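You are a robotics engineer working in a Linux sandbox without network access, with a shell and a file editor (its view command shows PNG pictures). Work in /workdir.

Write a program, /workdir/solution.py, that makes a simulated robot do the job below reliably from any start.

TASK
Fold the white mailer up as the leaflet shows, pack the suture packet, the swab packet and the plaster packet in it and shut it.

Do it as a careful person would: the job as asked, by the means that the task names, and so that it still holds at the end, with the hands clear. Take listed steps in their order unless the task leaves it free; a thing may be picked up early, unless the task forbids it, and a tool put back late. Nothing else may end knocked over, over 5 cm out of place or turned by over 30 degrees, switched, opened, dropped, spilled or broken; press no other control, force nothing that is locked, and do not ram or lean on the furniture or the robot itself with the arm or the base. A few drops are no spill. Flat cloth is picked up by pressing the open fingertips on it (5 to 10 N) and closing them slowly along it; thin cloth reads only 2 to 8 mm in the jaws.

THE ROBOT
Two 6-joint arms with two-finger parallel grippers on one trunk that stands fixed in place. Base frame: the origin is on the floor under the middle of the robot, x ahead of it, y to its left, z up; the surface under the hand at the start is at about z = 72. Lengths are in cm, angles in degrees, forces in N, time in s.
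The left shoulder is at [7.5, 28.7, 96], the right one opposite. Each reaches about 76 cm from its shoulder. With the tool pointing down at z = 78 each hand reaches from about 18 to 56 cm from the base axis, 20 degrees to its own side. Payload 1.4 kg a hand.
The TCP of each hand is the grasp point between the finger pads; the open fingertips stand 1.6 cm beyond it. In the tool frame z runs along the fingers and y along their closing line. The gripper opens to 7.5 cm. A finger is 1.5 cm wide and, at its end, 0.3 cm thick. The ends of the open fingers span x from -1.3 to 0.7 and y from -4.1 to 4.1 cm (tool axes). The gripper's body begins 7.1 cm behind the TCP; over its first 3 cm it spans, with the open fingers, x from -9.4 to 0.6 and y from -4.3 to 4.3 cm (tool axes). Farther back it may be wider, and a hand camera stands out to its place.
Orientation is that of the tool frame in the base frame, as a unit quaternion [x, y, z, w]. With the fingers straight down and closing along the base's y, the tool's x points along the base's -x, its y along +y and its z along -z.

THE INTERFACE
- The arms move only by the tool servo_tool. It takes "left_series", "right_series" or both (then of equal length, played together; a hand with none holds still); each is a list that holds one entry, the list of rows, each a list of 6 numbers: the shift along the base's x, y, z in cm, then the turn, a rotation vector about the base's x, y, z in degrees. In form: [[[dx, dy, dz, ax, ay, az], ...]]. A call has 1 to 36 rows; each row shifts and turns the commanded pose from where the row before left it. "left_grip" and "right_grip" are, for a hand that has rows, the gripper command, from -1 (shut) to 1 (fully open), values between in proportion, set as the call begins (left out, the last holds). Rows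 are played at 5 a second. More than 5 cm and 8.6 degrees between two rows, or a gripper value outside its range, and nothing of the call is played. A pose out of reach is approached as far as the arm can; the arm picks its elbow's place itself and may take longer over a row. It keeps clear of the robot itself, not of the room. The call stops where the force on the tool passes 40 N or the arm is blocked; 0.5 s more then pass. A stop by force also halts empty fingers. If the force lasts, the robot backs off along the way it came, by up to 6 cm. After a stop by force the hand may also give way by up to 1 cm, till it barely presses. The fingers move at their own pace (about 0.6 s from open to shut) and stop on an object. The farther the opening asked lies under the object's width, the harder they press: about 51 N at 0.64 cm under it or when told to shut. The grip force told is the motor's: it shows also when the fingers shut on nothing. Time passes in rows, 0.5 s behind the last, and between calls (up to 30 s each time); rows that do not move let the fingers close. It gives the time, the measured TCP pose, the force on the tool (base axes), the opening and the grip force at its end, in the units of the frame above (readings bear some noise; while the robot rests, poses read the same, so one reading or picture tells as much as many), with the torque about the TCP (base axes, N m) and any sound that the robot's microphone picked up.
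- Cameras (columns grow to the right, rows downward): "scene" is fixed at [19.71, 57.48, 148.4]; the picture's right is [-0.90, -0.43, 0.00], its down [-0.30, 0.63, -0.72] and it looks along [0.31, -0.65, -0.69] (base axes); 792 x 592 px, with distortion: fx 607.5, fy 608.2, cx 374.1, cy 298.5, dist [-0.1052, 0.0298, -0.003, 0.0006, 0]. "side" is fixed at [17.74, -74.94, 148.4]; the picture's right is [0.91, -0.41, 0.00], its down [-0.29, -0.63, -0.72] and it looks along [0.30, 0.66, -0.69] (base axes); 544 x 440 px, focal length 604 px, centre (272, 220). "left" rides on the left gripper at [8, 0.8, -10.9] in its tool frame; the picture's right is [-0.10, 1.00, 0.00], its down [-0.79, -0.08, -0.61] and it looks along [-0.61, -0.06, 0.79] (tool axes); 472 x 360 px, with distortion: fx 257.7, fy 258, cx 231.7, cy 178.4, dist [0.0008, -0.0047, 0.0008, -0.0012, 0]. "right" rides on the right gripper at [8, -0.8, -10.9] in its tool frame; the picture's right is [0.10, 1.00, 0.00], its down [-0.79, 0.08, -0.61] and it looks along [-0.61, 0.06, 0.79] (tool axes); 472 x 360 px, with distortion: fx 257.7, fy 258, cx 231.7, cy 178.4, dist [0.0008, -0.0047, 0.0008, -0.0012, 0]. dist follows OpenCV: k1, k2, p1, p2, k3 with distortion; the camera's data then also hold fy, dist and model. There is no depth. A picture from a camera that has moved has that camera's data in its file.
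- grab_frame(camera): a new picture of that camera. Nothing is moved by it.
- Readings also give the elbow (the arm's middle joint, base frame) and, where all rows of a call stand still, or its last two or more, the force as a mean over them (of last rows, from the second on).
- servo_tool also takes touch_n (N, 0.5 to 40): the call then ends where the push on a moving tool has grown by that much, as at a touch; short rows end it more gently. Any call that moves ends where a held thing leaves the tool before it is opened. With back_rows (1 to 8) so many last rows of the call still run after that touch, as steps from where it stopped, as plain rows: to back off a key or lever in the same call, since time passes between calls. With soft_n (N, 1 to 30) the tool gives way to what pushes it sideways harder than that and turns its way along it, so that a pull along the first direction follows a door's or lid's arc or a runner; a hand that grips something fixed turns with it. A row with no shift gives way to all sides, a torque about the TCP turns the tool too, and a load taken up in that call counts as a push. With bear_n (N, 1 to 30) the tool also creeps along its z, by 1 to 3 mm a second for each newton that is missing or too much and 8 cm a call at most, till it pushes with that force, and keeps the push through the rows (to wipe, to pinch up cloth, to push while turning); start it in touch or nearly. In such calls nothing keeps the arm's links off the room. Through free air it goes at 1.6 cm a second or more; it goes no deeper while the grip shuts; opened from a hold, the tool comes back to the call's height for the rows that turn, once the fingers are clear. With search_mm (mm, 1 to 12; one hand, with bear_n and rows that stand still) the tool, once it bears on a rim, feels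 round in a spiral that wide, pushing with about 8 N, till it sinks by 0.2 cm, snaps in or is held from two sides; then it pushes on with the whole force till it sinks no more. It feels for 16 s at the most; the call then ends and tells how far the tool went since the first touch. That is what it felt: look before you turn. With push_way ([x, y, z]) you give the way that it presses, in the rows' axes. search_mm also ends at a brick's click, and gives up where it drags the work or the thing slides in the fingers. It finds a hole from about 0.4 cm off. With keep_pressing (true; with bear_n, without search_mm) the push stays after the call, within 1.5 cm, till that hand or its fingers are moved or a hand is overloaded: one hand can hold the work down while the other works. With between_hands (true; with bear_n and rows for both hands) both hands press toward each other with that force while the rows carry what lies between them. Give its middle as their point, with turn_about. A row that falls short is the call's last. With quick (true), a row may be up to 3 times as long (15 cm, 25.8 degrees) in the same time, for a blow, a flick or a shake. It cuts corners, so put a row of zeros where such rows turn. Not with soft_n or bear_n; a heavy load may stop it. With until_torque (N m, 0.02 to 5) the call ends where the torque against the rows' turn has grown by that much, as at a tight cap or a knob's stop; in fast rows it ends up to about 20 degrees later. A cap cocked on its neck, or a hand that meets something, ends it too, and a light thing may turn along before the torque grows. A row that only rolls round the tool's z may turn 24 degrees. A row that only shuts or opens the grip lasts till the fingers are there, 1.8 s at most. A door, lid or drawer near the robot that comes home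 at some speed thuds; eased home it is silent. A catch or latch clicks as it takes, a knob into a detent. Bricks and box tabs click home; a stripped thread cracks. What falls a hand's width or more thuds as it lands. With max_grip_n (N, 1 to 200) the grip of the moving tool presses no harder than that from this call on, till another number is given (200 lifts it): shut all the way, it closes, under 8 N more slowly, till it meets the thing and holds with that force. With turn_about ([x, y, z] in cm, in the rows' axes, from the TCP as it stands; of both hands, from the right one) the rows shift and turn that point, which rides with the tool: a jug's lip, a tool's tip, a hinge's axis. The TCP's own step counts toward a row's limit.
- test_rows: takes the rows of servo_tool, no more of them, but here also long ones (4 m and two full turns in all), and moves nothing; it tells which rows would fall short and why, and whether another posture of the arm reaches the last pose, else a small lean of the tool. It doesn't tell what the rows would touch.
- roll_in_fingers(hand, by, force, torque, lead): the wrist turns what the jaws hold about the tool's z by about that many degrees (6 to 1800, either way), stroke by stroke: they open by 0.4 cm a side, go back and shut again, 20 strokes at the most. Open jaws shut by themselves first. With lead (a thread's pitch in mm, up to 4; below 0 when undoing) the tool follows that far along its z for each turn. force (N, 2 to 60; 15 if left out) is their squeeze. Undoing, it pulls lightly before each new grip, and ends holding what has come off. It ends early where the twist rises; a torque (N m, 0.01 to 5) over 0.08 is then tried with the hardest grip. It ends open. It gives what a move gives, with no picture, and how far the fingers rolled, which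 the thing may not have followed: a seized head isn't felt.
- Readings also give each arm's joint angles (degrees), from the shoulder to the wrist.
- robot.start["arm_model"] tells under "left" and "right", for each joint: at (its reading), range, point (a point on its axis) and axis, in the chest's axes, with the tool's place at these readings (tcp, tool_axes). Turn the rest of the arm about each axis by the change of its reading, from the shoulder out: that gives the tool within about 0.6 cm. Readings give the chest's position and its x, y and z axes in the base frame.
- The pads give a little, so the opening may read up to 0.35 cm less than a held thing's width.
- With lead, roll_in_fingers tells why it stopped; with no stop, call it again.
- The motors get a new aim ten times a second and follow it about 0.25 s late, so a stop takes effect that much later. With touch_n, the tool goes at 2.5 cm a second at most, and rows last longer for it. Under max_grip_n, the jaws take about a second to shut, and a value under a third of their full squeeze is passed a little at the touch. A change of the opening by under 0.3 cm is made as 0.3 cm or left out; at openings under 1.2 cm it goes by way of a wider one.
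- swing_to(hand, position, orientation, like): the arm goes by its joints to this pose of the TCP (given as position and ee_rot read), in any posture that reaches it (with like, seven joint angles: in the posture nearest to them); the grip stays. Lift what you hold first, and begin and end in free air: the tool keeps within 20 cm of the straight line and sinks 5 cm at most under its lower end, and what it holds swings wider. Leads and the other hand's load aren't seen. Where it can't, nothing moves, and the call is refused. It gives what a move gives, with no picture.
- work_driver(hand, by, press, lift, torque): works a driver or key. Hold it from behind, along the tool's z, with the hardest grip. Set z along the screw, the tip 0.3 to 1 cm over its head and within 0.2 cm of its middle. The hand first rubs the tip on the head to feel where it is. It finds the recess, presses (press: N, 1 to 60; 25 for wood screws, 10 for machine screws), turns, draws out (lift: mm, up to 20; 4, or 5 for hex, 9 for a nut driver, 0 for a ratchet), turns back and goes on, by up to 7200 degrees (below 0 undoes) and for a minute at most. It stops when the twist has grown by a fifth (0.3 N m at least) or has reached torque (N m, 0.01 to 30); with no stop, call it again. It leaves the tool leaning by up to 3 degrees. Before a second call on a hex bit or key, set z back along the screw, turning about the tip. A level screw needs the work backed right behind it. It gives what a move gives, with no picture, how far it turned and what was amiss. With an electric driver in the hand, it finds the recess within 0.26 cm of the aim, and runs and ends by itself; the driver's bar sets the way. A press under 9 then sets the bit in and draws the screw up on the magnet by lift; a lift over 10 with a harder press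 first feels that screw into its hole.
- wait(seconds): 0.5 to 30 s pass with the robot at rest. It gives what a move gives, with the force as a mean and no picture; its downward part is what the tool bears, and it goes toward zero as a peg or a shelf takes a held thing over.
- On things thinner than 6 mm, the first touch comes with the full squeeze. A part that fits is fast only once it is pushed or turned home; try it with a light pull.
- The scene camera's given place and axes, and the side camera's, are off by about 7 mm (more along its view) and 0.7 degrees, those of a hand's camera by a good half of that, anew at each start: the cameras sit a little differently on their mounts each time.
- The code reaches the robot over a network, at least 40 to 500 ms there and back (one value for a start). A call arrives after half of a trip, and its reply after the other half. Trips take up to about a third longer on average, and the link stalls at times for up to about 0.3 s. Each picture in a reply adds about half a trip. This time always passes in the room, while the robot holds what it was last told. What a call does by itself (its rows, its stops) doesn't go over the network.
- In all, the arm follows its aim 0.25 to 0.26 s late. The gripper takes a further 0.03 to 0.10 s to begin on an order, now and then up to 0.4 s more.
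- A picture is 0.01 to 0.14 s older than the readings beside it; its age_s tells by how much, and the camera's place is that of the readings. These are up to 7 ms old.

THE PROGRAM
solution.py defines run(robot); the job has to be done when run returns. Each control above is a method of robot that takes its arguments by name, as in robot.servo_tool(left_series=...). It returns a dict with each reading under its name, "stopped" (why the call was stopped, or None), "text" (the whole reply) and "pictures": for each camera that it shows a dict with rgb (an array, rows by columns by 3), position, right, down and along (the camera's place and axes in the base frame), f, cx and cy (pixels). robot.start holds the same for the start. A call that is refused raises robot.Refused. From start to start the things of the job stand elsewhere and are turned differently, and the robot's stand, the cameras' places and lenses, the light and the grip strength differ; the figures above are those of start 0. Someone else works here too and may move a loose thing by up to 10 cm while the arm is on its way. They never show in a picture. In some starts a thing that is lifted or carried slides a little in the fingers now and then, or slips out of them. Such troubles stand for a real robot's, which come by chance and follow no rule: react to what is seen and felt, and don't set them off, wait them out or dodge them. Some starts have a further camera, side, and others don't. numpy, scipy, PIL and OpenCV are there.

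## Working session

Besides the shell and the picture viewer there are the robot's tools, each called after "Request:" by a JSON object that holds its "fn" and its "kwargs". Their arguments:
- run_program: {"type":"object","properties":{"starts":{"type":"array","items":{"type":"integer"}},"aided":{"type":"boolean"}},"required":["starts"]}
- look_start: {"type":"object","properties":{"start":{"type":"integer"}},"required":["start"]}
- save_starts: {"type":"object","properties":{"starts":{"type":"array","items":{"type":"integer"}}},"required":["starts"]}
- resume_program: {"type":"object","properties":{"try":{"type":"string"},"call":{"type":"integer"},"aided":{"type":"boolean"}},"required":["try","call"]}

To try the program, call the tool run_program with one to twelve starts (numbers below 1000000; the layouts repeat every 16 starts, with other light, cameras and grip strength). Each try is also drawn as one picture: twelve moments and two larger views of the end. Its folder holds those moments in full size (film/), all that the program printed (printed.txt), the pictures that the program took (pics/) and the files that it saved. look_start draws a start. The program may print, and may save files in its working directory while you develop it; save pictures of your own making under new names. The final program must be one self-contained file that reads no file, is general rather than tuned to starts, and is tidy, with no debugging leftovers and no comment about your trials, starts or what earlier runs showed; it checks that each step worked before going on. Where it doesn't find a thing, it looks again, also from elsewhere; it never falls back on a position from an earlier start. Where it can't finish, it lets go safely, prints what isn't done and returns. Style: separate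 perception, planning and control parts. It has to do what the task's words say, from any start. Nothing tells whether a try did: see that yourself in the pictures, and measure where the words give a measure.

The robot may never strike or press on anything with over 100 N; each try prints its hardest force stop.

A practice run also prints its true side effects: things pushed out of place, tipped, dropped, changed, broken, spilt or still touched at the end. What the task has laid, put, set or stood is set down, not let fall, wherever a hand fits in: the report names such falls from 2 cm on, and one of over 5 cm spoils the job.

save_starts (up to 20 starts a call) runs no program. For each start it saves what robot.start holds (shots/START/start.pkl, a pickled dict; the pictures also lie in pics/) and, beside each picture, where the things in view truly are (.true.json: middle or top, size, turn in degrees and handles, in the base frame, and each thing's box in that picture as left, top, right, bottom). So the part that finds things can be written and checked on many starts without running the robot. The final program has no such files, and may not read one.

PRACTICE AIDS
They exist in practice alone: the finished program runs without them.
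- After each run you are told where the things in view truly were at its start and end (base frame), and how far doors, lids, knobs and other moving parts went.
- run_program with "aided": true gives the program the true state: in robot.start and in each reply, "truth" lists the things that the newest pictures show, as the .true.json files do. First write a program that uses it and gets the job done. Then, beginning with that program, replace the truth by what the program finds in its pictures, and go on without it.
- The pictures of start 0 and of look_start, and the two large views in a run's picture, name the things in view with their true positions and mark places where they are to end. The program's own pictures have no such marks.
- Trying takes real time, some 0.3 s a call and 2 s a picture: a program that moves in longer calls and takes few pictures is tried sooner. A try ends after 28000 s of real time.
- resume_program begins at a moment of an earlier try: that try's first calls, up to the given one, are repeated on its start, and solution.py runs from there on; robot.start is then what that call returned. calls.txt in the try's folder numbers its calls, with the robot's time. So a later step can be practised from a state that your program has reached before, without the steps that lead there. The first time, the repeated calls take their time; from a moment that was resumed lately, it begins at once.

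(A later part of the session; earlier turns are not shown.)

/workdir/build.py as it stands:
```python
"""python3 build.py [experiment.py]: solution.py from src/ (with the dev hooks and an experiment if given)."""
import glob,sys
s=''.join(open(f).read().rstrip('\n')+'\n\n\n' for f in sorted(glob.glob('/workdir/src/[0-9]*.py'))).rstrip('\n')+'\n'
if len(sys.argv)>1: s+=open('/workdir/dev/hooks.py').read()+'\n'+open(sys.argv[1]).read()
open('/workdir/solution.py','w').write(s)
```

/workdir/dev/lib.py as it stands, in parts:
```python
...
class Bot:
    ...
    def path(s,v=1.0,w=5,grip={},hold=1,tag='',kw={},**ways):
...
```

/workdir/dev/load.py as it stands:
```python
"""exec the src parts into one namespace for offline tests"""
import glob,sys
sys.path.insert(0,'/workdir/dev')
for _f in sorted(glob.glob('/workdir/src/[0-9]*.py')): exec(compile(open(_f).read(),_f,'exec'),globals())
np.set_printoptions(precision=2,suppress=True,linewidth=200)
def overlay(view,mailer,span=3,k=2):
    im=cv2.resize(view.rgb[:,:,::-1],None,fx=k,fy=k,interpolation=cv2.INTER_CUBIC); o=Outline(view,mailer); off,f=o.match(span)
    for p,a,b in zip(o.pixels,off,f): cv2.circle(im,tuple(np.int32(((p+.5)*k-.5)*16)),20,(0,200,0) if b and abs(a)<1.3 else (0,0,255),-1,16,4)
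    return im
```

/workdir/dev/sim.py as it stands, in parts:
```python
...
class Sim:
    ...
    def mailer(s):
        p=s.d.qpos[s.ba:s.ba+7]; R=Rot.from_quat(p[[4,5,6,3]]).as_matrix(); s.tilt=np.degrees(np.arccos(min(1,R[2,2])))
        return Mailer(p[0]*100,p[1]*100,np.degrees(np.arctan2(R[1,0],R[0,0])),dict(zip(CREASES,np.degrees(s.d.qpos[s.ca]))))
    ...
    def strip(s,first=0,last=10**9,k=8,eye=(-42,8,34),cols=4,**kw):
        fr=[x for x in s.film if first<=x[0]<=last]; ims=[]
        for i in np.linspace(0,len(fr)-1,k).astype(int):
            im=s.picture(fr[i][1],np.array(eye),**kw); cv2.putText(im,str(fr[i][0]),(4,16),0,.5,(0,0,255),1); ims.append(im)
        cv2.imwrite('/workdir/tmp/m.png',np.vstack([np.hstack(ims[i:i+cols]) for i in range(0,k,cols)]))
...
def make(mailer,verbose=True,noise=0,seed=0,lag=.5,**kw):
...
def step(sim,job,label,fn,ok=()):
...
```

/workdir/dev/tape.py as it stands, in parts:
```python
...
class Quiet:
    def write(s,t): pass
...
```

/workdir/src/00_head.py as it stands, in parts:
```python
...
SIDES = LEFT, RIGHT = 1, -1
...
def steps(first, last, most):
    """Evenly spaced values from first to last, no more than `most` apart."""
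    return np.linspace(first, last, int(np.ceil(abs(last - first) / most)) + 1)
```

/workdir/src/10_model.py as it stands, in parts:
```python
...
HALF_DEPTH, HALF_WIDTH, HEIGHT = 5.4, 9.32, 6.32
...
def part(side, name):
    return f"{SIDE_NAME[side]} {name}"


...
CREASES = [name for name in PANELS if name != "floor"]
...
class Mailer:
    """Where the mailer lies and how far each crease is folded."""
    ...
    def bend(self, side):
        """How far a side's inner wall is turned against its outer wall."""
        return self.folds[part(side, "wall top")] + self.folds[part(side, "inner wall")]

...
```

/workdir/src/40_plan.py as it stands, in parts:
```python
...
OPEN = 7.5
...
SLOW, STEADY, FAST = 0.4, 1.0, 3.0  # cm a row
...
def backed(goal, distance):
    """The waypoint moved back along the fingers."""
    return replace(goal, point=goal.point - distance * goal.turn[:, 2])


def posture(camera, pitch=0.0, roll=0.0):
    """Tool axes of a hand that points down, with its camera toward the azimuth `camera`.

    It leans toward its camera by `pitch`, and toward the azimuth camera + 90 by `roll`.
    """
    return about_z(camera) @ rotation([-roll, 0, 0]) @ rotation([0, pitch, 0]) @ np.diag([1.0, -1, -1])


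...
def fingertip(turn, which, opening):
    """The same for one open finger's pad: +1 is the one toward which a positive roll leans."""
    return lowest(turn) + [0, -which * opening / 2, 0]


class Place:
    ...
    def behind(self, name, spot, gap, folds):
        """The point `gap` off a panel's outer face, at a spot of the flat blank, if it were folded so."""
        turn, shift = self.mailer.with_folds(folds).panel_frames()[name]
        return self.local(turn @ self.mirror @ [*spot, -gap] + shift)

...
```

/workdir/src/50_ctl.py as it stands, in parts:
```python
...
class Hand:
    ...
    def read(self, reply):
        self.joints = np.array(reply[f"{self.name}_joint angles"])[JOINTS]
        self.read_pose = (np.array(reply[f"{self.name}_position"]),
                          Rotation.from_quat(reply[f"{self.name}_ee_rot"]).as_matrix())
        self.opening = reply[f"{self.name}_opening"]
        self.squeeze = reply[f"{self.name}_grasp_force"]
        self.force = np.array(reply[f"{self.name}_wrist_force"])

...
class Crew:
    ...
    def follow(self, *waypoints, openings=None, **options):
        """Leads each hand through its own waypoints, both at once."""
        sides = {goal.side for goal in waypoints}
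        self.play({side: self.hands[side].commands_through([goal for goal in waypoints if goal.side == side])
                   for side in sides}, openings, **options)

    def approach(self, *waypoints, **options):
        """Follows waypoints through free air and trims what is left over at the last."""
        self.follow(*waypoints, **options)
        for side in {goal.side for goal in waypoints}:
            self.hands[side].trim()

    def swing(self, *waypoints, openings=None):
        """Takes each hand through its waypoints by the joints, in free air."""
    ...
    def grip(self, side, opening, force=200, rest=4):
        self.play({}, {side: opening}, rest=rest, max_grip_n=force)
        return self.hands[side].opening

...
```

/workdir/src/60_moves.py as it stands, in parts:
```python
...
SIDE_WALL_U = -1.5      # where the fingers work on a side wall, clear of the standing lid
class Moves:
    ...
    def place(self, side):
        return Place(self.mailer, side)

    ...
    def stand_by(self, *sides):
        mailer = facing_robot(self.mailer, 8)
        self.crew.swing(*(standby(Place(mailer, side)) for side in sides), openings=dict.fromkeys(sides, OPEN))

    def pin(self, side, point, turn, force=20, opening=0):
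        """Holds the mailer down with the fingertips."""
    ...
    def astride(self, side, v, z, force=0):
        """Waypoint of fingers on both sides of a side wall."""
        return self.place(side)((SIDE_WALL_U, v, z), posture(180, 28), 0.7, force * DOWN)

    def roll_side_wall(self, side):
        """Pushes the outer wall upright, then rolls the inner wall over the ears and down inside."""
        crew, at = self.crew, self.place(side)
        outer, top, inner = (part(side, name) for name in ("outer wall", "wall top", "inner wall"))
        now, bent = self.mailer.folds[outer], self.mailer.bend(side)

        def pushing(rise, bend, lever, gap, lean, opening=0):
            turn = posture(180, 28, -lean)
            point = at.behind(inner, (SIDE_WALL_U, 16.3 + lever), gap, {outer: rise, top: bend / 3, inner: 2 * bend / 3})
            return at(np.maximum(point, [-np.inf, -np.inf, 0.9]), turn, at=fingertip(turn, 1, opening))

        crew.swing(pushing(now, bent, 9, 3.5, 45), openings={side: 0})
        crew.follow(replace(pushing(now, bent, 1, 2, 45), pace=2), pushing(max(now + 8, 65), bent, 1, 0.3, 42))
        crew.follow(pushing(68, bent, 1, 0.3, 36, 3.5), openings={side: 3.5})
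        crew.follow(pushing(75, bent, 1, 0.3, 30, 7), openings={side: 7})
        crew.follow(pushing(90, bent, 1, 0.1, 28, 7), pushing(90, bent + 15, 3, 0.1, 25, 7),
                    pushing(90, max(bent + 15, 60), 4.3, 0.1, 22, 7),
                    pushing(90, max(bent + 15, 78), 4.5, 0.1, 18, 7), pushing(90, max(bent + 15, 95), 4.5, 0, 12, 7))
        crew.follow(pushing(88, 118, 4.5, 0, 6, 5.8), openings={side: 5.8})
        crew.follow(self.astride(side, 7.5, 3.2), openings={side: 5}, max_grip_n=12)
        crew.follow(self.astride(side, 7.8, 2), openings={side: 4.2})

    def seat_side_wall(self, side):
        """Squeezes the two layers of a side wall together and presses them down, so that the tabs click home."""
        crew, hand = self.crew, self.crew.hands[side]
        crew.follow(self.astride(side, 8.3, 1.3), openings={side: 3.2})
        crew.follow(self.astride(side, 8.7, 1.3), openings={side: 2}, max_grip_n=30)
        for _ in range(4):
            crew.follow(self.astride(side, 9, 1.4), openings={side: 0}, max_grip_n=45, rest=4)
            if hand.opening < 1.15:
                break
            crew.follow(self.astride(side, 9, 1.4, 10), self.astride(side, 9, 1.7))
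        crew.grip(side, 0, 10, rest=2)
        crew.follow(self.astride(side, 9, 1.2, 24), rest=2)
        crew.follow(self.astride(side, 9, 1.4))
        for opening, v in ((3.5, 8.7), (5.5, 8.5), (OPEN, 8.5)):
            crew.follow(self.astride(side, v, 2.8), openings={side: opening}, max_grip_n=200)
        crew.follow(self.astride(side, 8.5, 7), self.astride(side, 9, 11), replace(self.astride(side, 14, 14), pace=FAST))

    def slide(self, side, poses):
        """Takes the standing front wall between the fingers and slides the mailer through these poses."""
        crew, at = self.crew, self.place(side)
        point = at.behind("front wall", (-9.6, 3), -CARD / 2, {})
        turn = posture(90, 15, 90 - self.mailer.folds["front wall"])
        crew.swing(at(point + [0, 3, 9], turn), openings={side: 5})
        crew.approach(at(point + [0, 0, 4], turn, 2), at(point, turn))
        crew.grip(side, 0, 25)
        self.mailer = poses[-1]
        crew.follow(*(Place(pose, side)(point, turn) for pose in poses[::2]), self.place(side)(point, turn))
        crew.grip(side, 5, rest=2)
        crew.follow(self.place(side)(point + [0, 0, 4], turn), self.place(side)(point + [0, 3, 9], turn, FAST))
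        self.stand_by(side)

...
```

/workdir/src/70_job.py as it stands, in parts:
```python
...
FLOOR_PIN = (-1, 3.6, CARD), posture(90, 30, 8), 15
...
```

```bash
cd /workdir && cat dev/sim.py && ls tmp/*.py && cat tmp/r3.py dev/kinbot.py
```

```text
"""Own MuJoCo stand-in of robot + mailer, for designing moves. Sim(start, mailer) acts as `robot`."""
import mujoco, pickle, copy
from load import *
import geo
from scipy.spatial.transform import Rotation as Rot
ST=pickle.load(open('/workdir/shots/10/start.pkl','rb'))
def f(v): return ' '.join(f'{x:.5f}' for x in np.ravel(v))
def short(n): return n.replace('white mailer ','').replace('right ','R').replace('left ','L').replace(' wall','').replace('wall ','').replace('front ear','fe').replace('back ear','be').replace('lid wing','wing').replace(' flap','').replace('outer','out').replace('inner','in')
def clen(n): return {'front':18.2,'back':18.2,'lid':16.7,'tuck':15.8,'fe':5.5,'be':5.5,'out':10.8,'top':10.3,'in':10.3,'wing':9.5}[short(n).lstrip('LR')]
PACK={'suture':(9.5,4.8),'swab':(7,5.4),'plaster':(8.5,4.2)}
class Sim:
    class Refused(Exception): pass
    def __init__(s,mailer,q0=None,packets={},mu=1.3,lag=.5,card=.45):
        s.arm={h:Arm(ST,g) for h,g in(('left',1),('right',-1))}; A='';B='';ACT='';EQ=''; s.verts={}
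        def mesh(name,v,extra):
            nonlocal A
            A+=f'<mesh name="{name}" vertex="{f(v/100)}"/>'; s.verts[name]=v
            return f'<geom name="{name}" type="mesh" mesh="{name}" {extra}/>'
        for h,a in s.arm.items():
            P=geo.arm_parts(geo.KIN[h],h,a.home,0); on={1:['upper'],2:['fore','elbow'],3:['j4','l4','j5'],4:[],5:['plate','motor','crank','bar','cam']}
            ex=f'contype="2" conaffinity="0" priority="1" mass="0.001" condim="3" friction="{mu}"'
            for i in range(6):
                B+=f'<body name="{h}{i}" gravcomp="1"><inertial pos="{f(a.points[i]/100)}" mass=".05" diaginertia=".001 .001 .001"/><joint name="{h}{i}" pos="{f(a.points[i]/100)}" axis="{f(a.axes[i])}" armature="{STIFFNESS[i]*.002}" damping="{STIFFNESS[i]*.08}" frictionloss="{STIFFNESS[i]*np.radians(FRICTION_LAG[i])*lag}" solreffriction=".004 1" solimpfriction=".99 .999 .001"/>'
                for k in on.get(i,[]): B+=mesh(f'{h[0]}.{k}',P[k],ex)
                ACT+=f'<position name="{h}{i}" joint="{h}{i}" kp="{STIFFNESS[i]}"/>'
            for sg,n in((1,'fa'),(-1,'fb')):
                B+=f'<body name="{h}{n}" gravcomp="1"><inertial pos="{f(a.tcp/100)}" mass=".03" diaginertia="1e-5 1e-5 1e-5"/><joint name="{h}{n}" type="slide" axis="{f(sg*a.tool[:,1])}" range="0 .0375" armature=".3" damping="20"/>'+''.join(mesh(f'{h[0]}.{n}{j}',P[f'{n}{j}'],ex) for j in range(4))+'</body>'
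            B+='</body>'*6; ACT+=f'<position name="{h}g" joint="{h}fa" kp="16000" kv="100" forcerange="-100 100"/>'; EQ+=f'<joint joint1="{h}fa" joint2="{h}fb" solref=".004 1" solimp=".99 .999 .001"/>'
        def panel(n):
            p=PANELS[n]; o=p.outline
            x=f'<body name="{short(n)}">'+('<freejoint name="box"/>' if n=='floor' else f'<joint name="{short(n)}" pos="{f([p.crease[0]/100,p.crease[1]/100,.0015])}" axis="{f([*p.axis,0])}" range="-40 172" armature="2e-5" damping="{clen(n)*3e-4}" stiffness=".5" frictionloss=".001" solreffriction=".004 1" solimpfriction=".99 .999 .001"/>')
            ex=f'contype="1" conaffinity="3" density="150" friction="{card}" condim="3"'
            if short(n) in('Lin','Rin'): o=o-[0,.08]*np.sign(o)*(np.abs(o)>20)
            if len(o)==4 and 'inner' not in n:
                lo,hi=o.min(0),o.max(0); s.verts[short(n)]=np.array([[*a,z] for a in o for z in(0,.3)])
                x+=f'<geom name="{short(n)}" type="box" pos="{f([*(lo+hi)/200,.0015])}" size="{f([*(hi-lo)/200,.0015])}" {ex}/>'
            else: x+=mesh(short(n),np.array([[*a,z] for a in o for z in(0,.3)]),ex)
            return x+''.join(panel(c) for c in CREASES if PANELS[c].parent==n)+'</body>'
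        B+=panel('floor')
        for n,(x,y,yaw) in packets.items():
            L,W=PACK[n]; s.verts[n]=geo.boxv([-L/2,L/2],[-W/2,W/2],[-.8,.8]); B+=f'<body name="{n}" pos="{x/100} {y/100} .728" euler="0 0 {yaw}"><freejoint/><geom name="{n}" type="box" size="{L/200} {W/200} .008" mass=".015" contype="1" conaffinity="3" friction=".5"/></body>'
        s.m=m=mujoco.MjModel.from_xml_string(f'<mujoco><option timestep=".002" integrator="implicitfast" cone="elliptic" impratio="20"/><default><geom solref=".004 1" solimp=".97 .999 .0005"/></default><asset>{A}</asset><worldbody><geom name="table" type="plane" pos="0 0 .72" size="2 2 .1" contype="1" conaffinity="3" friction=".45"/>{B}</worldbody><actuator>{ACT}</actuator><equality>{EQ}</equality></mujoco>')
        s.d=d=mujoco.MjData(m); adr=lambda n:m.joint(n).qposadr[0]
        s.ja={h:[adr(f'{h}{i}') for i in range(6)] for h in s.arm}; s.ca=np.array([adr(short(n)) for n in CREASES]); s.cj=np.array([m.joint(short(n)).id for n in CREASES]); s.ba=adr('box')
        s.My=np.array([clen(n)*.007 for n in CREASES]); s.rest=np.array([mailer.folds[n] for n in CREASES],float); s.top=s.rest/.56+10; s.locked=set()
        d.qpos[s.ca]=np.radians(s.rest); d.qpos[s.ba:s.ba+7]=[*mailer.origin/100,cosd(mailer.yaw/2),0,0,sind(mailer.yaw/2)]
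        s.q={};s.cmd={};s.g={};s.gt={}
        for h,g in(('left',1),('right',-1)):
            w=parked(g); a=s.arm[h]; s.q[h]=a.solve(w.point,w.turn,np.array(ST[h+'_joint angles'])[JOINTS],TIP,a.limits); s.cmd[h]=a.pose(s.q[h]); s.g[h]=s.gt[h]=7.5
            d.qpos[s.ja[h]]=np.radians(s.q[h]-a.home); d.qpos[adr(h+'fa')]=d.qpos[adr(h+'fb')]=.0375
        for side in(1,-1):
            if mailer.folds[part(side,'wall top')]==90: s.locked.add(side)
        s.n=0; s.film=[]; s.touch={}; s.guard=[]; s.tick(); s.start=dict(ST,**s.reply())
    def mailer(s):
        p=s.d.qpos[s.ba:s.ba+7]; R=Rot.from_quat(p[[4,5,6,3]]).as_matrix(); s.tilt=np.degrees(np.arccos(min(1,R[2,2])))
        return Mailer(p[0]*100,p[1]*100,np.degrees(np.arctan2(R[1,0],R[0,0])),dict(zip(CREASES,np.degrees(s.d.qpos[s.ca]))))
    def tick(s):
        m,d=s.m,s.d; th=np.degrees(d.qpos[s.ca]); s.top=np.maximum(s.top,np.abs(th)); rg=.44*s.top+5.6; s.rest=np.clip(s.rest,th-rg,th+rg)
        k=s.My*np.interp(s.top,(12,28),(s.unbroken,1))/np.radians(rg); rest=s.rest.copy(); m.dof_frictionloss[m.jnt_dofadr[s.cj]]=s.My*.12
        for side in(1,-1):
            i=[CREASES.index(part(side,n)) for n in('outer wall','wall top','inner wall')]
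            if side not in s.locked and abs(th[i[0]]-90)<7 and abs(th[i].sum()-270)<6: s.locked.add(side); s.sound='click'
            if side in s.locked: k[i]=3; rest[i]=90
        m.jnt_stiffness[s.cj]=k; m.qpos_spring[s.ca]=np.radians(rest)
        for h,a in s.arm.items():
            i=m.actuator(h+'0').id; d.ctrl[i:i+6]=np.radians(s.q[h]-a.home); s.g[h]+=np.clip(s.gt[h]-s.g[h],-.2,.2); d.ctrl[i+6]=s.g[h]/200-(.003 if s.g[h]<.01 else 0)
        mujoco.mj_step(m,d,10)
    def note(s):
        m,d=s.m,s.d; F=np.zeros(6); tot={}
        for i,c in enumerate(d.contact):
            a,b=sorted(m.geom(g).name for g in c.geom); 
            if '.' in b: a,b=b,a
            if '.' in a or s.all and 'table' not in(a,b):
                mujoco.mj_contactForce(m,d,i,F); tot[a+'>'+b]=tot.get(a+'>'+b,0)+np.linalg.norm(F[:3])
        for k,v in tot.items():
            if v>.05: s.touch[k]=max(s.touch.get(k,0),v)
        s.film.append((s.n,d.qpos.copy()))
        if s.watch and len(s.film)%s.every==0:
            M=s.mailer(); t=' '.join(f'{k}:{v:.1f}' for k,v in tot.items() if v>.05 and k[0] in s.who)
            if t: print('    ',s.n,f'{M.x:.1f} {M.yaw:.1f} T{s.tilt:.0f}',' '.join(f'{short(n)}={v:.0f}' for n,v in M.folds.items() if short(n) in s.watch),t)
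    unbroken=3; watch=(); every=2; who='l'
    all=False; check=True; avoid=()
    def reply(s,**more):
        r=dict(stopped=None,t=s.d.time,pictures={},**more)
        if getattr(s,'sound',None): r['heard']=s.sound; s.sound=None
        for h,a in s.arm.items():
            q=np.degrees(s.d.qpos[s.ja[h]])+a.home; p,R=a.pose(q)
            r.update({h+'_position':p,h+'_ee_rot':Rot.from_matrix(R).as_quat(),h+'_joint angles':np.insert(q,2,0),h+'_opening':round(s.d.joint(h+'fa').qpos[0]*200,2),h+'_wrist_force':np.zeros(3),h+'_grasp_force':max(0,-s.d.actuator(h+'g').force[0]/2)})
        return r
    def servo_tool(s,max_grip_n=None,**a):
        s.n+=1; s.touch={}; s.guard=[]; H=[h for h in s.arm if h+'_series' in a]; n=len(a[H[0]+'_series'][0]); worst=[(9,),(9,),(9,)]; more={}
        for h in H:
            if h+'_grip' in a: s.gt[h]=(a[h+'_grip']+1)*3.75
            if max_grip_n: s.m.actuator(h+'g').forcerange=np.array([-2,2])*min(max_grip_n,51)
        for i in range(n):
            q0=dict(s.q); q1=dict(s.q)
            for h in H:
                r=np.array(a[h+'_series'][0][i]); s.cmd[h]=s.cmd[h][0]+r[:3],rotation(r[3:])@s.cmd[h][1]
                q=s.arm[h].solve(*s.cmd[h],s.q[h],np.zeros(3),s.arm[h].limits+[[-2],[2]])
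                if q is None: more['out of reach']=1
                else: q1[h]=q
            for t in np.arange(1,11)/10: s.q={h:q0[h]+t*(q1[h]-q0[h]) for h in q0}; s.tick()
            s.note()
            if s.check and (i%3==0 or i==n-1):
                A={h:geo.arm_parts(geo.KIN[h],h,s.q[h],s.g[h]) for h in s.q}
                worst[0]=min(worst[0],geo.nearest(A['left'],A['right'],3),key=lambda x:x[0])
                for h in H: worst[1]=min(worst[1],geo.nearest({k:v for k,v in A[h].items() if k!='upper'},{'beam':geo.BEAM},3),key=lambda x:x[0])
                if s.avoid:
                    B={n:s.verts[n]@s.d.xmat[s.m.geom(n).bodyid[0]].reshape(3,3).T+s.d.xpos[s.m.geom(n).bodyid[0]]*100 for n in s.avoid}
                    for h in H: worst[2]=min(worst[2],geo.nearest({k:v for k,v in A[h].items() if k!='upper'},B,3),key=lambda x:x[0])
        s.guard=[f'GUARD {w[0]:.1f} {w[1]} {w[2]}' for w in worst if w[0]<2.5]
        for _ in range(25): s.tick()
        s.note(); return s.reply(**more)
    def wait(s,seconds):
        s.n+=1; s.touch={}; s.guard=[]
        for _ in range(int(seconds*50)): s.tick()
        s.note(); return s.reply()
    def picture(s,qpos,eye,at=(0,0,6),f=620,W=400,H=310):
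        m=s.m; d=mujoco.MjData(m); d.qpos[:]=qpos; mujoco.mj_kinematics(m,d); parts=[]; c=np.r_[qpos[s.ba:s.ba+2]*100,72]
        for n,v in s.verts.items():
            if n[2:] in('upper','elbow','fore'): continue
            b=m.geom(n).bodyid[0]; col=(200,140,110) if n[:2]=='l.' else (110,180,110) if n[:2]=='r.' else (170,220,255) if n[1:] in('fe','be','wing') else (255,230,200) if n[1:] in('in','top') else (60,60,230) if n in PACK else (250,250,250)
            parts.append((v@d.xmat[b].reshape(3,3).T+d.xpos[b]*100,col))
        return geo.draw(geo.vcam(c+eye,c+at,f,W,H),parts)
    def strip(s,first=0,last=10**9,k=8,eye=(-42,8,34),cols=4,**kw):
        fr=[x for x in s.film if first<=x[0]<=last]; ims=[]
        for i in np.linspace(0,len(fr)-1,k).astype(int):
            im=s.picture(fr[i][1],np.array(eye),**kw); cv2.putText(im,str(fr[i][0]),(4,16),0,.5,(0,0,255),1); ims.append(im)
        cv2.imwrite('/workdir/tmp/m.png',np.vstack([np.hstack(ims[i:i+cols]) for i in range(0,k,cols)]))
def folds(**k): return {n:k.get(short(n),k.get(short(n).lstrip('LR').replace('in','inn') if short(n)[1:]=='in' else short(n).lstrip('LR'),0.)) for n in CREASES}
def make(mailer,verbose=True,noise=0,seed=0,lag=.5,**kw):
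    "a Job on a fresh sim, located by the truth"
    import load
    load.SAG[:]=0; load.FLEX[:]=0; load.BACKLASH[:]=0
    sim=Sim(mailer,lag=1,**kw); job=Job(sim); rng=np.random.default_rng(seed); last={}
    def locate(*a,**k):
        m=sim.mailer(); e=rng.normal(size=3)*noise*[.5,.5,2]; job.mailer=Mailer(m.x+e[0],m.y+e[1],m.yaw+e[2],{n:v+rng.normal()*noise*8 for n,v in m.folds.items()})
    for hand in job.crew.hands.values(): hand.arm.errors[12:15]=rng.normal(size=3)*noise; hand.arm.errors[3:6]=rng.normal(size=3)*noise
    job.locate=locate; locate(); take=job.crew.take
    def logged(r):
        m=sim.mailer(); ch={n:v for n,v in m.folds.items() if abs(v-last.get(n,mailer.folds[n]))>2}; last.update(ch)
        if verbose and (ch or sim.touch or sim.guard): print(f"{sim.n} t{r['t']:.0f} box {m.x:.1f} {m.y:.1f} {m.yaw:.1f}{' TILT%.0f'%sim.tilt if sim.tilt>2 else ''} |",' '.join(f'{short(n)}={v:.0f}' for n,v in ch.items()),'|',' '.join(f'{k}:{v:.1f}' for k,v in sim.touch.items()),*sim.guard,r.get('heard',''))
        return take(r)
    job.crew.take=logged
    return sim,job

def step(sim,job,label,fn,ok=()):
    "runs fn; prints the state after it, and the hand contacts (max force), those of other parts than fingers marked"
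    T={}; G={}; take=job.crew.take; m0=sim.mailer(); top=dict(m0.folds); tilt=[0]; n0=sim.n+1; S=[]
    def logged(r):
        for k,v in sim.touch.items():
            a,b=k.split('>'); k=(a[0] if a[2:4] in('fa','fb') else '!'+a if '.' in a else a)+'>'+b
            if v>T.get(k,(0,))[0]: T[k]=(v,sim.n)
        for g in sim.guard: _,d,*w=g.split(); w='-'.join(w); G[w]=min(G.get(w,(9,)),(float(d),sim.n))
        m=sim.mailer(); tilt[0]=max(tilt[0],sim.tilt); S.extend([r['heard']] if r.get('heard') else []); return take(r)
    job.crew.take=logged; f0=len(sim.film); job.locate()
    try: fn()
    except Trouble as e: print('  TROUBLE',e)
    job.crew.take=take; m=sim.mailer(); Q=np.degrees([q[sim.ca] for _,q in sim.film[f0:]]).reshape(-1,len(CREASES))
    ch=[f'{short(n)}={m.folds[n]:.0f}({lo:.0f}..{hi:.0f})' for n,lo,hi in zip(CREASES,Q.min(0),Q.max(0)) if hi-lo>6] if len(Q) else []
    print(f"{label} [{n0}-{sim.n}] t{sim.d.time:.0f} box {m.x:.1f} {m.y:.1f} {m.yaw:.0f}{' T%d'%tilt[0] if tilt[0]>2 else ''}",*ch,'|',*[f'{k}:{v:.0f}@{n}' for k,(v,n) in T.items() if k not in ok and v>.3],*[f'G:{k}={d}@{n}' for k,(d,n) in G.items()],*S)
tmp/60_job_clamp.py
tmp/60_job_ctx7.py
tmp/f1.py
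tmp/k1.py
tmp/mkck.py
tmp/pk.py
tmp/r1.py
tmp/r2.py
tmp/r3.py
tmp/r4.py
tmp/r5.py
tmp/s1.py
tmp/s2.py
tmp/s3.py
tmp/s4.py
tmp/s5.py
tmp/s6.py
tmp/t1.py
tmp/t2.py
tmp/t3.py
tmp/t4.py
tmp/top.py
tmp/v0.py
tmp/v1.py
tmp/v2.py
tmp/v3.py
tmp/v4.py
tmp/v5.py
"kinematic dry run of the whole flow on the layouts; perception replaced by the truth"
import sys; sys.path.insert(0,'/workdir/dev')
from kinbot import *
from top import *
import load
ideal()
def dry(n,whole=False,T=None):
    T=T or truth(n); m=T['white mailer']; M=Mailer(*m['centre'][:2],wrapped(m['yaw']+90)); bot=KinBot(n); job=Job(bot); crew=job.crew
    W={p.name:replace(p,x=T[p.name]['centre'][0],y=T[p.name]['centre'][1],yaw=wrapped(T[p.name]['yaw'],180)) for p in PACKETS}; W0=dict(W); log=[]
    st=start(n); fixed=[View(st['pictures'][c]) for c in crew.fixed_cameras]
    for v in fixed: aim_roughly(v,M,3.2); fit_edges([v],M,(8,5,3,3),camera=(1,1))
    crew.look=lambda c:None
    def bearings():
        bot.label='cal'; crew.swing(*map(parked,SIDES))
        for side in SIDES: job.look_from(*calibration_looks(M,side),parked(side))
        job.mailer=M; job.look_over_table(); job.bare=bare_table(fixed,M); edge=max(table_edge(v,M) for v in fixed); job.bare&=MAP_X>edge+1; job.station=np.array([np.clip(edge+6.4,36,43),0,0])
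    def over():
        for side in SIDES: job.look_from(*table_looks(side))
        job.packets={k:W[k] for k in job.packets}
    def survey(*s): job.mailer=job.mailer.with_folds(job.stirred); job.stirred={}
    job.get_bearings=bearings; job.look_over_table=over; job.survey=survey; job.check_hold=lambda *a:0
    load.find_packet=lambda v,p:(W[p.name],.1); load.shows_inside=lambda *a:True
    def wrap(name,after=None):
        f=getattr(job,name)
        def g(*a):
            bot.label=name; r=f(*a)
            if after: after(r,*a)
            return r
        setattr(job,name,g)
    def raked(r,side,p): W[p.name]=r; log.append('rake '+p.name[:3])
    def aside(r,name,_): W[name]=job.packets[name]; log.append(f'{name[:3]}->{W[name].x:.0f},{W[name].y:.0f}')
    wrap('rake',raked); wrap('move_aside',aside); wrap('drag'); wrap('pack'); wrap('slide')
    wrap('reach_for',lambda r,name:log.append(f'p{r[1]}'))
    for k in 'crease_inner_wall raise_front_wall raise_back_wall fold_ears lock_side_wall fold_wing fold_tuck_flap shut_lid'.split(): wrap(k)
    ch=job.crew.grip
    def grip(side,op,*a,**k): bot.hold[SIDE_NAME[side]]=.3; return ch(side,op,*a,**k)
    crew.grip=grip; bot.hold=dict(left=.3,right=.3)
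    try:
        if whole: job.do()
        else:
            bearings(); job.put_in_place(); job.station[0]=max(41,job.station[0]); job.mailer=Mailer(job.station[0],0,0,{k:0 if k in(LID,TUCK) or 'wing' in k else 90 for k in CREASES})
            for k in list(job.packets): job.pack(k)
    except (Trouble,GiveUp) as e: log.append(f'FAIL {e}')
    # clearance of the standing box while fetching packets
    B={k:v for k,v in zip(PANELS,job.mailer.corners()) if k in('lid','left lid wing','right lid wing','tuck flap')}; near=(9,)
    if not whole:
      for _,l,q,g in bot.trace[::2]:
        if l in('pack','reach_for') and _>n_drag(bot):
            for h in q: near=min(near,geo.nearest({k:v for k,v in geo.arm_parts(geo.KIN[h],h,q[h],g[h]).items() if k!='upper'},B,3)[:3],key=lambda x:x[0])
    print(n,f't{bot.t:.0f} x{job.station[0]:.0f}',*log,{k:float(v) for k,v in bot.guard.items() if v<2},'box',np.round(near[0],1),near[1:],flush=True)
    im=from_above(fixed[0],fixed[0].rgb)[0][...,::-1].copy(); im[job.bare]=im[job.bare]*[.7,1,.7]; nd=needed_room(M,np.array([36,0,0])); im[nd]=im[nd]*[.8,.8,1]
    im[cells_under([p.corners() for p in W.values()])]=255,0,0
    return cv2.resize(im[:19:-1,::-1],None,fx=1.5,fy=1.5)
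def n_drag(bot): return max([t[0] for t in bot.trace if t[1]=='drag']+[0])+3
if __name__=='__main__':
    ims=[dry(int(n),'w' in sys.argv) for n in sys.argv[1:] if n!='w']
    while len(ims)%4: ims.append(ims[0]*0)
    cv2.imwrite(f'/workdir/tmp/m{int(sys.argv[1])//8}.png',np.vstack([np.hstack(ims[i:i+4]) for i in range(0,len(ims),4)]))
"""Kinematic stand-in: no physics, checks reach and guard distances, records the hands' hulls."""
import pickle
from load import *
import load,geo
class KinBot:
    class Refused(Exception): pass
    def __init__(s,n=10,check=True):
        s.st=pickle.load(open(f'/workdir/shots/{n}/start.pkl','rb')); s.arm={h:Arm(s.st,g) for h,g in(('left',1),('right',-1))}
        s.q={h:np.array(s.st[h+'_joint angles'])[JOINTS] for h in s.arm}; s.cmd={h:a.pose(s.q[h]) for h,a in s.arm.items()}; s.g=dict(left=7.5,right=7.5); s.hold=dict(left=0,right=0)
        s.t=0; s.n=0; s.check=check; s.trace=[]; s.guard={}; s.label=''; s.start=dict(s.st,**s.reply())
    def reply(s,**more):
        r=dict(stopped=None,t=s.t,**more)
        for h,a in s.arm.items():
            p,R=a.pose(s.q[h]); r.update({h+'_position':p,h+'_ee_rot':Rotation.from_matrix(R).as_quat(),h+'_joint angles':np.insert(s.q[h],2,0),h+'_opening':max(s.g[h],s.hold[h]),h+'_wrist_force':np.zeros(3),h+'_grasp_force':10})
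        return r
    def servo_tool(s,max_grip_n=None,**a):
        s.n+=1; H=[h for h in s.arm if h+'_series' in a]; n=len(a[H[0]+'_series'][0]); more={}; s.t+=n/5+.8
        for h in H:
            if h+'_grip' in a: s.g[h]=(a[h+'_grip']+1)*3.75
        for i in range(n):
            for h in H:
                r=np.array(a[h+'_series'][0][i]); s.cmd[h]=s.cmd[h][0]+r[:3],rotation(r[3:])@s.cmd[h][1]
                q=s.arm[h].solve(*s.cmd[h],s.q[h],np.zeros(3),s.arm[h].limits+[[-2],[2]])
                if q is None: more['out of reach']=1
                else: s.q[h]=q
            s.trace.append((s.n,s.label,dict(s.q),{h:max(s.g[h],s.hold[h]) for h in s.g}))
            if s.check and (i%3==0 or i==n-1):
                A={h:geo.arm_parts(geo.KIN[h],h,s.q[h],s.g[h]) for h in s.q}
                for w in [geo.nearest(A['left'],A['right'],3)]+[geo.nearest({h[0]+k:v for k,v in A[h].items() if k!='upper'},{'beam':geo.BEAM},3) for h in H]:
                    if w[1]: k=(s.label,w[1],w[2]); s.guard[k]=min(s.guard.get(k,9),round(w[0],1))
        return s.reply(**more)
    def wait(s,seconds): s.t+=seconds; return s.reply()
def ideal():
    for k in('SAG','FLEX','BACKLASH'): getattr(load,k)[:]=0
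    load.FRICTION_LAG[:]=1e-6; load.STIFFNESS[:]=1e9
def low_shapes(bot,z=2.6):
    "xy hulls of the parts of the hands under z"
    out=[]
    for n,label,q,g in bot.trace:
        for h in q:
            p,R=bot.arm[h].pose(q[h])
            if p[2]>72+14: continue
            for k,v in geo.arm_parts(geo.KIN[h],h,q[h],g[h]).items():
                d=v[:,2]-72-z
                if d.min()<0:
                    a,b=v[d<0],v[d>=0]; pts=[a]
                    if len(b): t=((72+z-a[:,2])[:,None]/(b[None,:,2]-a[:,None,2]))[...,None]; pts.append((a[:,None]+t*(b[None]-a[:,None])).reshape(-1,3))
                    out.append((label,np.vstack(pts)))
    return out
```

```bash
cd /workdir && cp -r src tmp/src_ctx10 && cat dev/load.py && python3 - <<'EOF'
import re
p='/workdir/src/60_moves.py'; s=open(p).read()
a=s.index('    def roll_side_wall'); b=s.index('    def slide(')
new='''    def roll_side_wall(self, side):
        """Pushes the outer wall upright, then rolls the inner wall over the ears and presses the ridge flat."""
        crew, at = self.crew, self.place(side)
        outer, top, inner = (part(side, name) for name in ("outer wall", "wall top", "inner wall"))
        now, bent = self.mailer.folds[outer], self.mailer.bend(side)

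        def around_ridge(rise, bend, lever, height=5.1, force=0):
            """Waypoint and opening: one fingertip on the inner wall, the other on the outer wall or out from it."""
            folds = {outer: rise, top: bend / 2, inner: bend / 2}
            point = at.behind(inner, (SIDE_WALL_U, 16.3 + lever), 0, folds)
            _, out, down = (at.behind(outer, (SIDE_WALL_U, HALF_WIDTH + height), 0, folds) - point) * [1, 1, -1]
            turn, opening = posture(180, 28, -min(np.degrees(np.arctan2(down, out)), 50)), np.hypot(out, down)
            return at(point, turn, push=force * np.array([0, -0.15, -1]), at=fingertip(turn, 1, opening)), opening

        first, opening = around_ridge(now, bent, 4)
        outside = replace(first, point=first.point + at.axes @ [0, 2.5, 0.5])
        crew.swing(backed(outside, 6), openings={side: opening})
        crew.approach(replace(outside, pace=2))
        crew.follow(first, *(around_ridge(rise, bent, 4)[0] for rise in steps(now, max(now, 75), 15)[1:]))
        for key in ((88, bent, 3), (90, max(bent, 55), 2, 5.1, 2), (90, max(bent, 85), 1.8, 4.8, 5), (90, max(bent, 110), 1.4, 4, 9)):
            goal, opening = around_ridge(*key)
            crew.follow(goal, openings={side: opening})
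        for lean, opening, height, force in ((50, 3, 3.6, 22), (35, 2.7, 3.6, 8), (18, 2.4, 3, 4)):
            turn = posture(180, 28, -lean)
            crew.follow(at((SIDE_WALL_U, 9.3, height), turn, push=(0, -1, -force), at=fingertip(turn, -1, opening)),
                        openings={side: opening}, max_grip_n=200)

    def seat_side_wall(self, side):
        """Squeezes the two layers of a side wall together and presses them down, so that the tabs click home."""
        crew, hand, clicks = self.crew, self.crew.hands[side], self.crew.clicks
        crew.follow(self.astride(side, 8.5, 1.3), openings={side: 2}, max_grip_n=30)
        for _ in range(4):
            crew.follow(self.astride(side, 9, 1.4), openings={side: 0}, max_grip_n=45, rest=4)
            if hand.opening < 1.15:
                break
            crew.follow(self.astride(side, 9, 1.4, 10), self.astride(side, 9, 1.7))
        for squeeze, force in ((10, 24), (14, 30)):
            if crew.clicks < clicks + 2:
                crew.grip(side, 0, squeeze, rest=2)
                crew.follow(self.astride(side, 9, 1.2, force), rest=2)
                crew.follow(self.astride(side, 9, 1.4))
        for opening, v in ((3.5, 8.7), (5.5, 8.5), (OPEN, 8.5)):
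            crew.follow(self.astride(side, v, 2.8), openings={side: opening}, max_grip_n=200)
        crew.follow(self.astride(side, 8.5, 7), self.astride(side, 9, 11), replace(self.astride(side, 14, 14), pace=FAST))

'''
open(p,'w').write(s[:a]+new+s[b:])
EOF
cat > tmp/w1.py <<'EOF'
import sys; sys.path.insert(0,'/workdir/dev')
from sim import *
def trial(ratio,state,noise=0,seed=0,verbose=False,mu=1.0,pic=False):
    sim,job=make(Mailer(41.5,0,0,folds(front=88,back=88,fe=80,be=80,Lout=90,Ltop=90,Lin=90,**state)),verbose=verbose,noise=noise,seed=seed,mu=mu)
    sim.check=verbose; sim.My[CREASES.index('right wall top')]*=ratio; sim.top[CREASES.index('right wall top')]=max(30,sim.top[CREASES.index('right wall top')])
    job.survey=job.locate
    job.stand_by(*SIDES); job.pin(LEFT,*FLOOR_PIN)
    step(sim,job,f'r{ratio} roll',lambda:job.roll_side_wall(RIGHT))
    n=sim.n
    step(sim,job,'   seat',lambda:job.seat_side_wall(RIGHT))
    if pic: sim.strip(n-9,n+2,12,eye=(-40,-3,6),at=(0,-9,6),f=800)
if __name__=='__main__':
    trial(1.2,dict(Rout=32,Rtop=2,Rin=20),verbose=True,pic=True)
EOF
python3 build.py; cd tmp && time python3 w1.py
```

```text
"""exec the src parts into one namespace for offline tests"""
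import glob,sys
sys.path.insert(0,'/workdir/dev')
for _f in sorted(glob.glob('/workdir/src/[0-9]*.py')): exec(compile(open(_f).read(),_f,'exec'),globals())
np.set_printoptions(precision=2,suppress=True,linewidth=200)
def overlay(view,mailer,span=3,k=2):
    im=cv2.resize(view.rgb[:,:,::-1],None,fx=k,fy=k,interpolation=cv2.INTER_CUBIC); o=Outline(view,mailer); off,f=o.match(span)
    for p,a,b in zip(o.pixels,off,f): cv2.circle(im,tuple(np.int32(((p+.5)*k-.5)*16)),20,(0,200,0) if b and abs(a)<1.3 else (0,0,255),-1,16,4)
    return im
1 t4 box 41.5 -0.2 0.3 | front=85 Lfe=90 Lbe=90 |  
4 t12 box 41.5 -0.2 0.3 |  | l.fa0>floor:6.4 l.fb0>floor:11.7 
5 t16 box 41.5 -0.2 0.3 |  | l.fa0>floor:6.7 l.fb0>floor:12.2 
6 t18 box 41.5 -0.2 0.3 |  | l.fa0>floor:6.7 l.fb0>floor:12.2 
7 t21 box 41.5 -0.2 0.3 | Rfe=86 Rbe=87 Rout=70 Rtop=7 Rin=27 | l.fa0>floor:6.7 l.fb0>floor:12.2 r.fa0>Rin:0.9 
8 t22 box 41.5 -0.2 0.3 | Rout=77 Rtop=13 Rin=36 | l.fa0>floor:6.7 l.fb0>floor:12.2 r.fa0>Rin:1.4 
9 t23 box 41.5 -0.2 0.3 | Rfe=90 Rbe=90 Rout=90 | l.fa0>floor:7.0 l.fb0>floor:12.6 r.fa0>Rin:2.9 r.fb0>Rout:8.5 
10 t24 box 41.5 -0.2 0.3 | Rtop=18 Rin=50 | l.fa0>floor:6.9 l.fb0>floor:12.5 r.fa0>Rin:5.2 r.fb0>Rout:8.3 
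11 t26 box 41.5 -0.2 0.3 | Rtop=32 Rin=98 | l.fa0>floor:7.2 l.fb0>floor:12.9 r.fa0>Rin:6.2 r.fb0>Rout:10.3 
12 t27 box 41.5 -0.2 0.3 | Rout=86 Rtop=80 Rin=56 | l.fa0>floor:6.7 l.fb0>floor:12.2 r.fa0>Rin:11.5 r.fa1>Rin:7.1 r.fb0>Rout:4.5 GUARD 2.5 cam beam 
13 t28 box 41.5 -0.2 0.3 | Rtop=74 Rin=75 | l.fa0>floor:7.4 l.fb0>floor:13.2 r.fa0>Rin:11.5 r.fa1>Rin:11.0 r.fb0>Rout:7.9 
14 t30 box 41.5 -0.2 0.3 | Rin=83 | l.fa0>floor:6.8 l.fb0>floor:12.4 r.fa0>Rin:3.9 r.fa1>Rin:6.0 r.fb0>Rout:6.0 
r1.2 roll [5-14] t30 box 41.5 -0.2 0 Rfe=89(80..90) Rbe=89(80..90) Rout=88(31..90) Rtop=73(2..86) Rin=83(20..99) | l>floor:13@13 r>Rin:12@13 r>Rout:10@11 G:cam-beam=2.5@12
15 t32 box 41.5 -0.2 0.3 | Rout=90 Rin=93 | l.fa0>floor:7.1 l.fb0>floor:12.6 r.fa0>Rin:3.3 r.fb0>Rout:4.0 r.fb1>Rout:2.6 
16 t34 box 41.5 -0.2 0.3 | Rtop=90 Rin=90 | l.fa0>floor:6.8 l.fb0>floor:12.4 r.fa0>Rin:9.9 r.fa1>Rin:23.8 r.fa2>Rin:20.3 r.fb0>Rout:7.3 r.fb1>Rout:21.9 r.fb2>Rout:22.6 click
17 t35 box 41.5 -0.2 0.3 |  | l.fa0>floor:6.7 l.fb0>floor:12.2 r.fa0>Rin:0.9 r.fa1>Rin:4.5 r.fa2>Rin:4.7 r.fb0>Rout:0.4 r.fb1>Rout:4.8 r.fb2>Rout:5.9 
18 t37 box 41.5 -0.2 0.3 |  | l.fa0>floor:6.9 l.fb0>floor:12.5 r.fa0>Rin:1.3 r.fa1>Rin:6.9 r.fa2>Rin:11.6 r.fb1>Rout:8.0 r.fb2>Rout:8.3 r.fb0>Rout:2.1 GUARD 2.1 cam beam 
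19 t38 box 41.5 -0.2 0.2 |  | l.fa0>floor:7.5 l.fb0>floor:13.4 r.fa1>Rin:3.3 r.fa2>Rin:10.0 r.fb0>Rout:2.6 r.fb1>Rout:6.2 r.fb2>Rout:2.9 
20 t39 box 41.5 -0.2 0.2 |  | l.fa0>floor:6.7 l.fb0>floor:12.3 r.fa1>Rin:5.1 r.fa2>Rin:12.2 r.fb0>Rout:4.4 r.fb1>Rout:7.3 r.fb2>Rout:5.7 
21 t42 box 41.5 -0.2 0.2 |  | l.fa0>floor:6.5 l.fb0>floor:12.0 r.fa1>Rin:4.9 r.fa2>Rin:16.5 r.fb0>Rout:2.8 r.fb1>Rout:9.6 r.fb2>Rout:8.0 GUARD 0.8 cam beam 
22 t43 box 41.5 -0.2 0.2 |  | l.fa0>floor:7.5 l.fb0>floor:13.4 r.fa1>Rin:4.5 r.fa2>Rin:13.4 r.fb0>Rout:4.0 r.fb1>Rout:11.2 r.fb2>Rout:3.0 GUARD 1.9 cam beam 
23 t45 box 41.5 -0.2 0.1 |  | l.fa0>floor:6.5 l.fb0>floor:12.1 
24 t46 box 41.5 -0.2 0.1 |  | l.fa0>floor:6.6 l.fb0>floor:12.1 
25 t47 box 41.5 -0.2 0.1 |  | l.fa0>floor:6.6 l.fb0>floor:12.1 
26 t50 box 41.5 -0.2 0.1 |  | l.fa0>floor:6.6 l.fb0>floor:12.1 
   seat [15-26] t50 box 41.5 -0.2 0 Rtop=90(73..91) | l>floor:13@22 r>Rin:24@16 r>Rout:23@16 G:cam-beam=0.8@21 click
real	0m15.752s
user	0m14.171s
sys	0m0.575s
```

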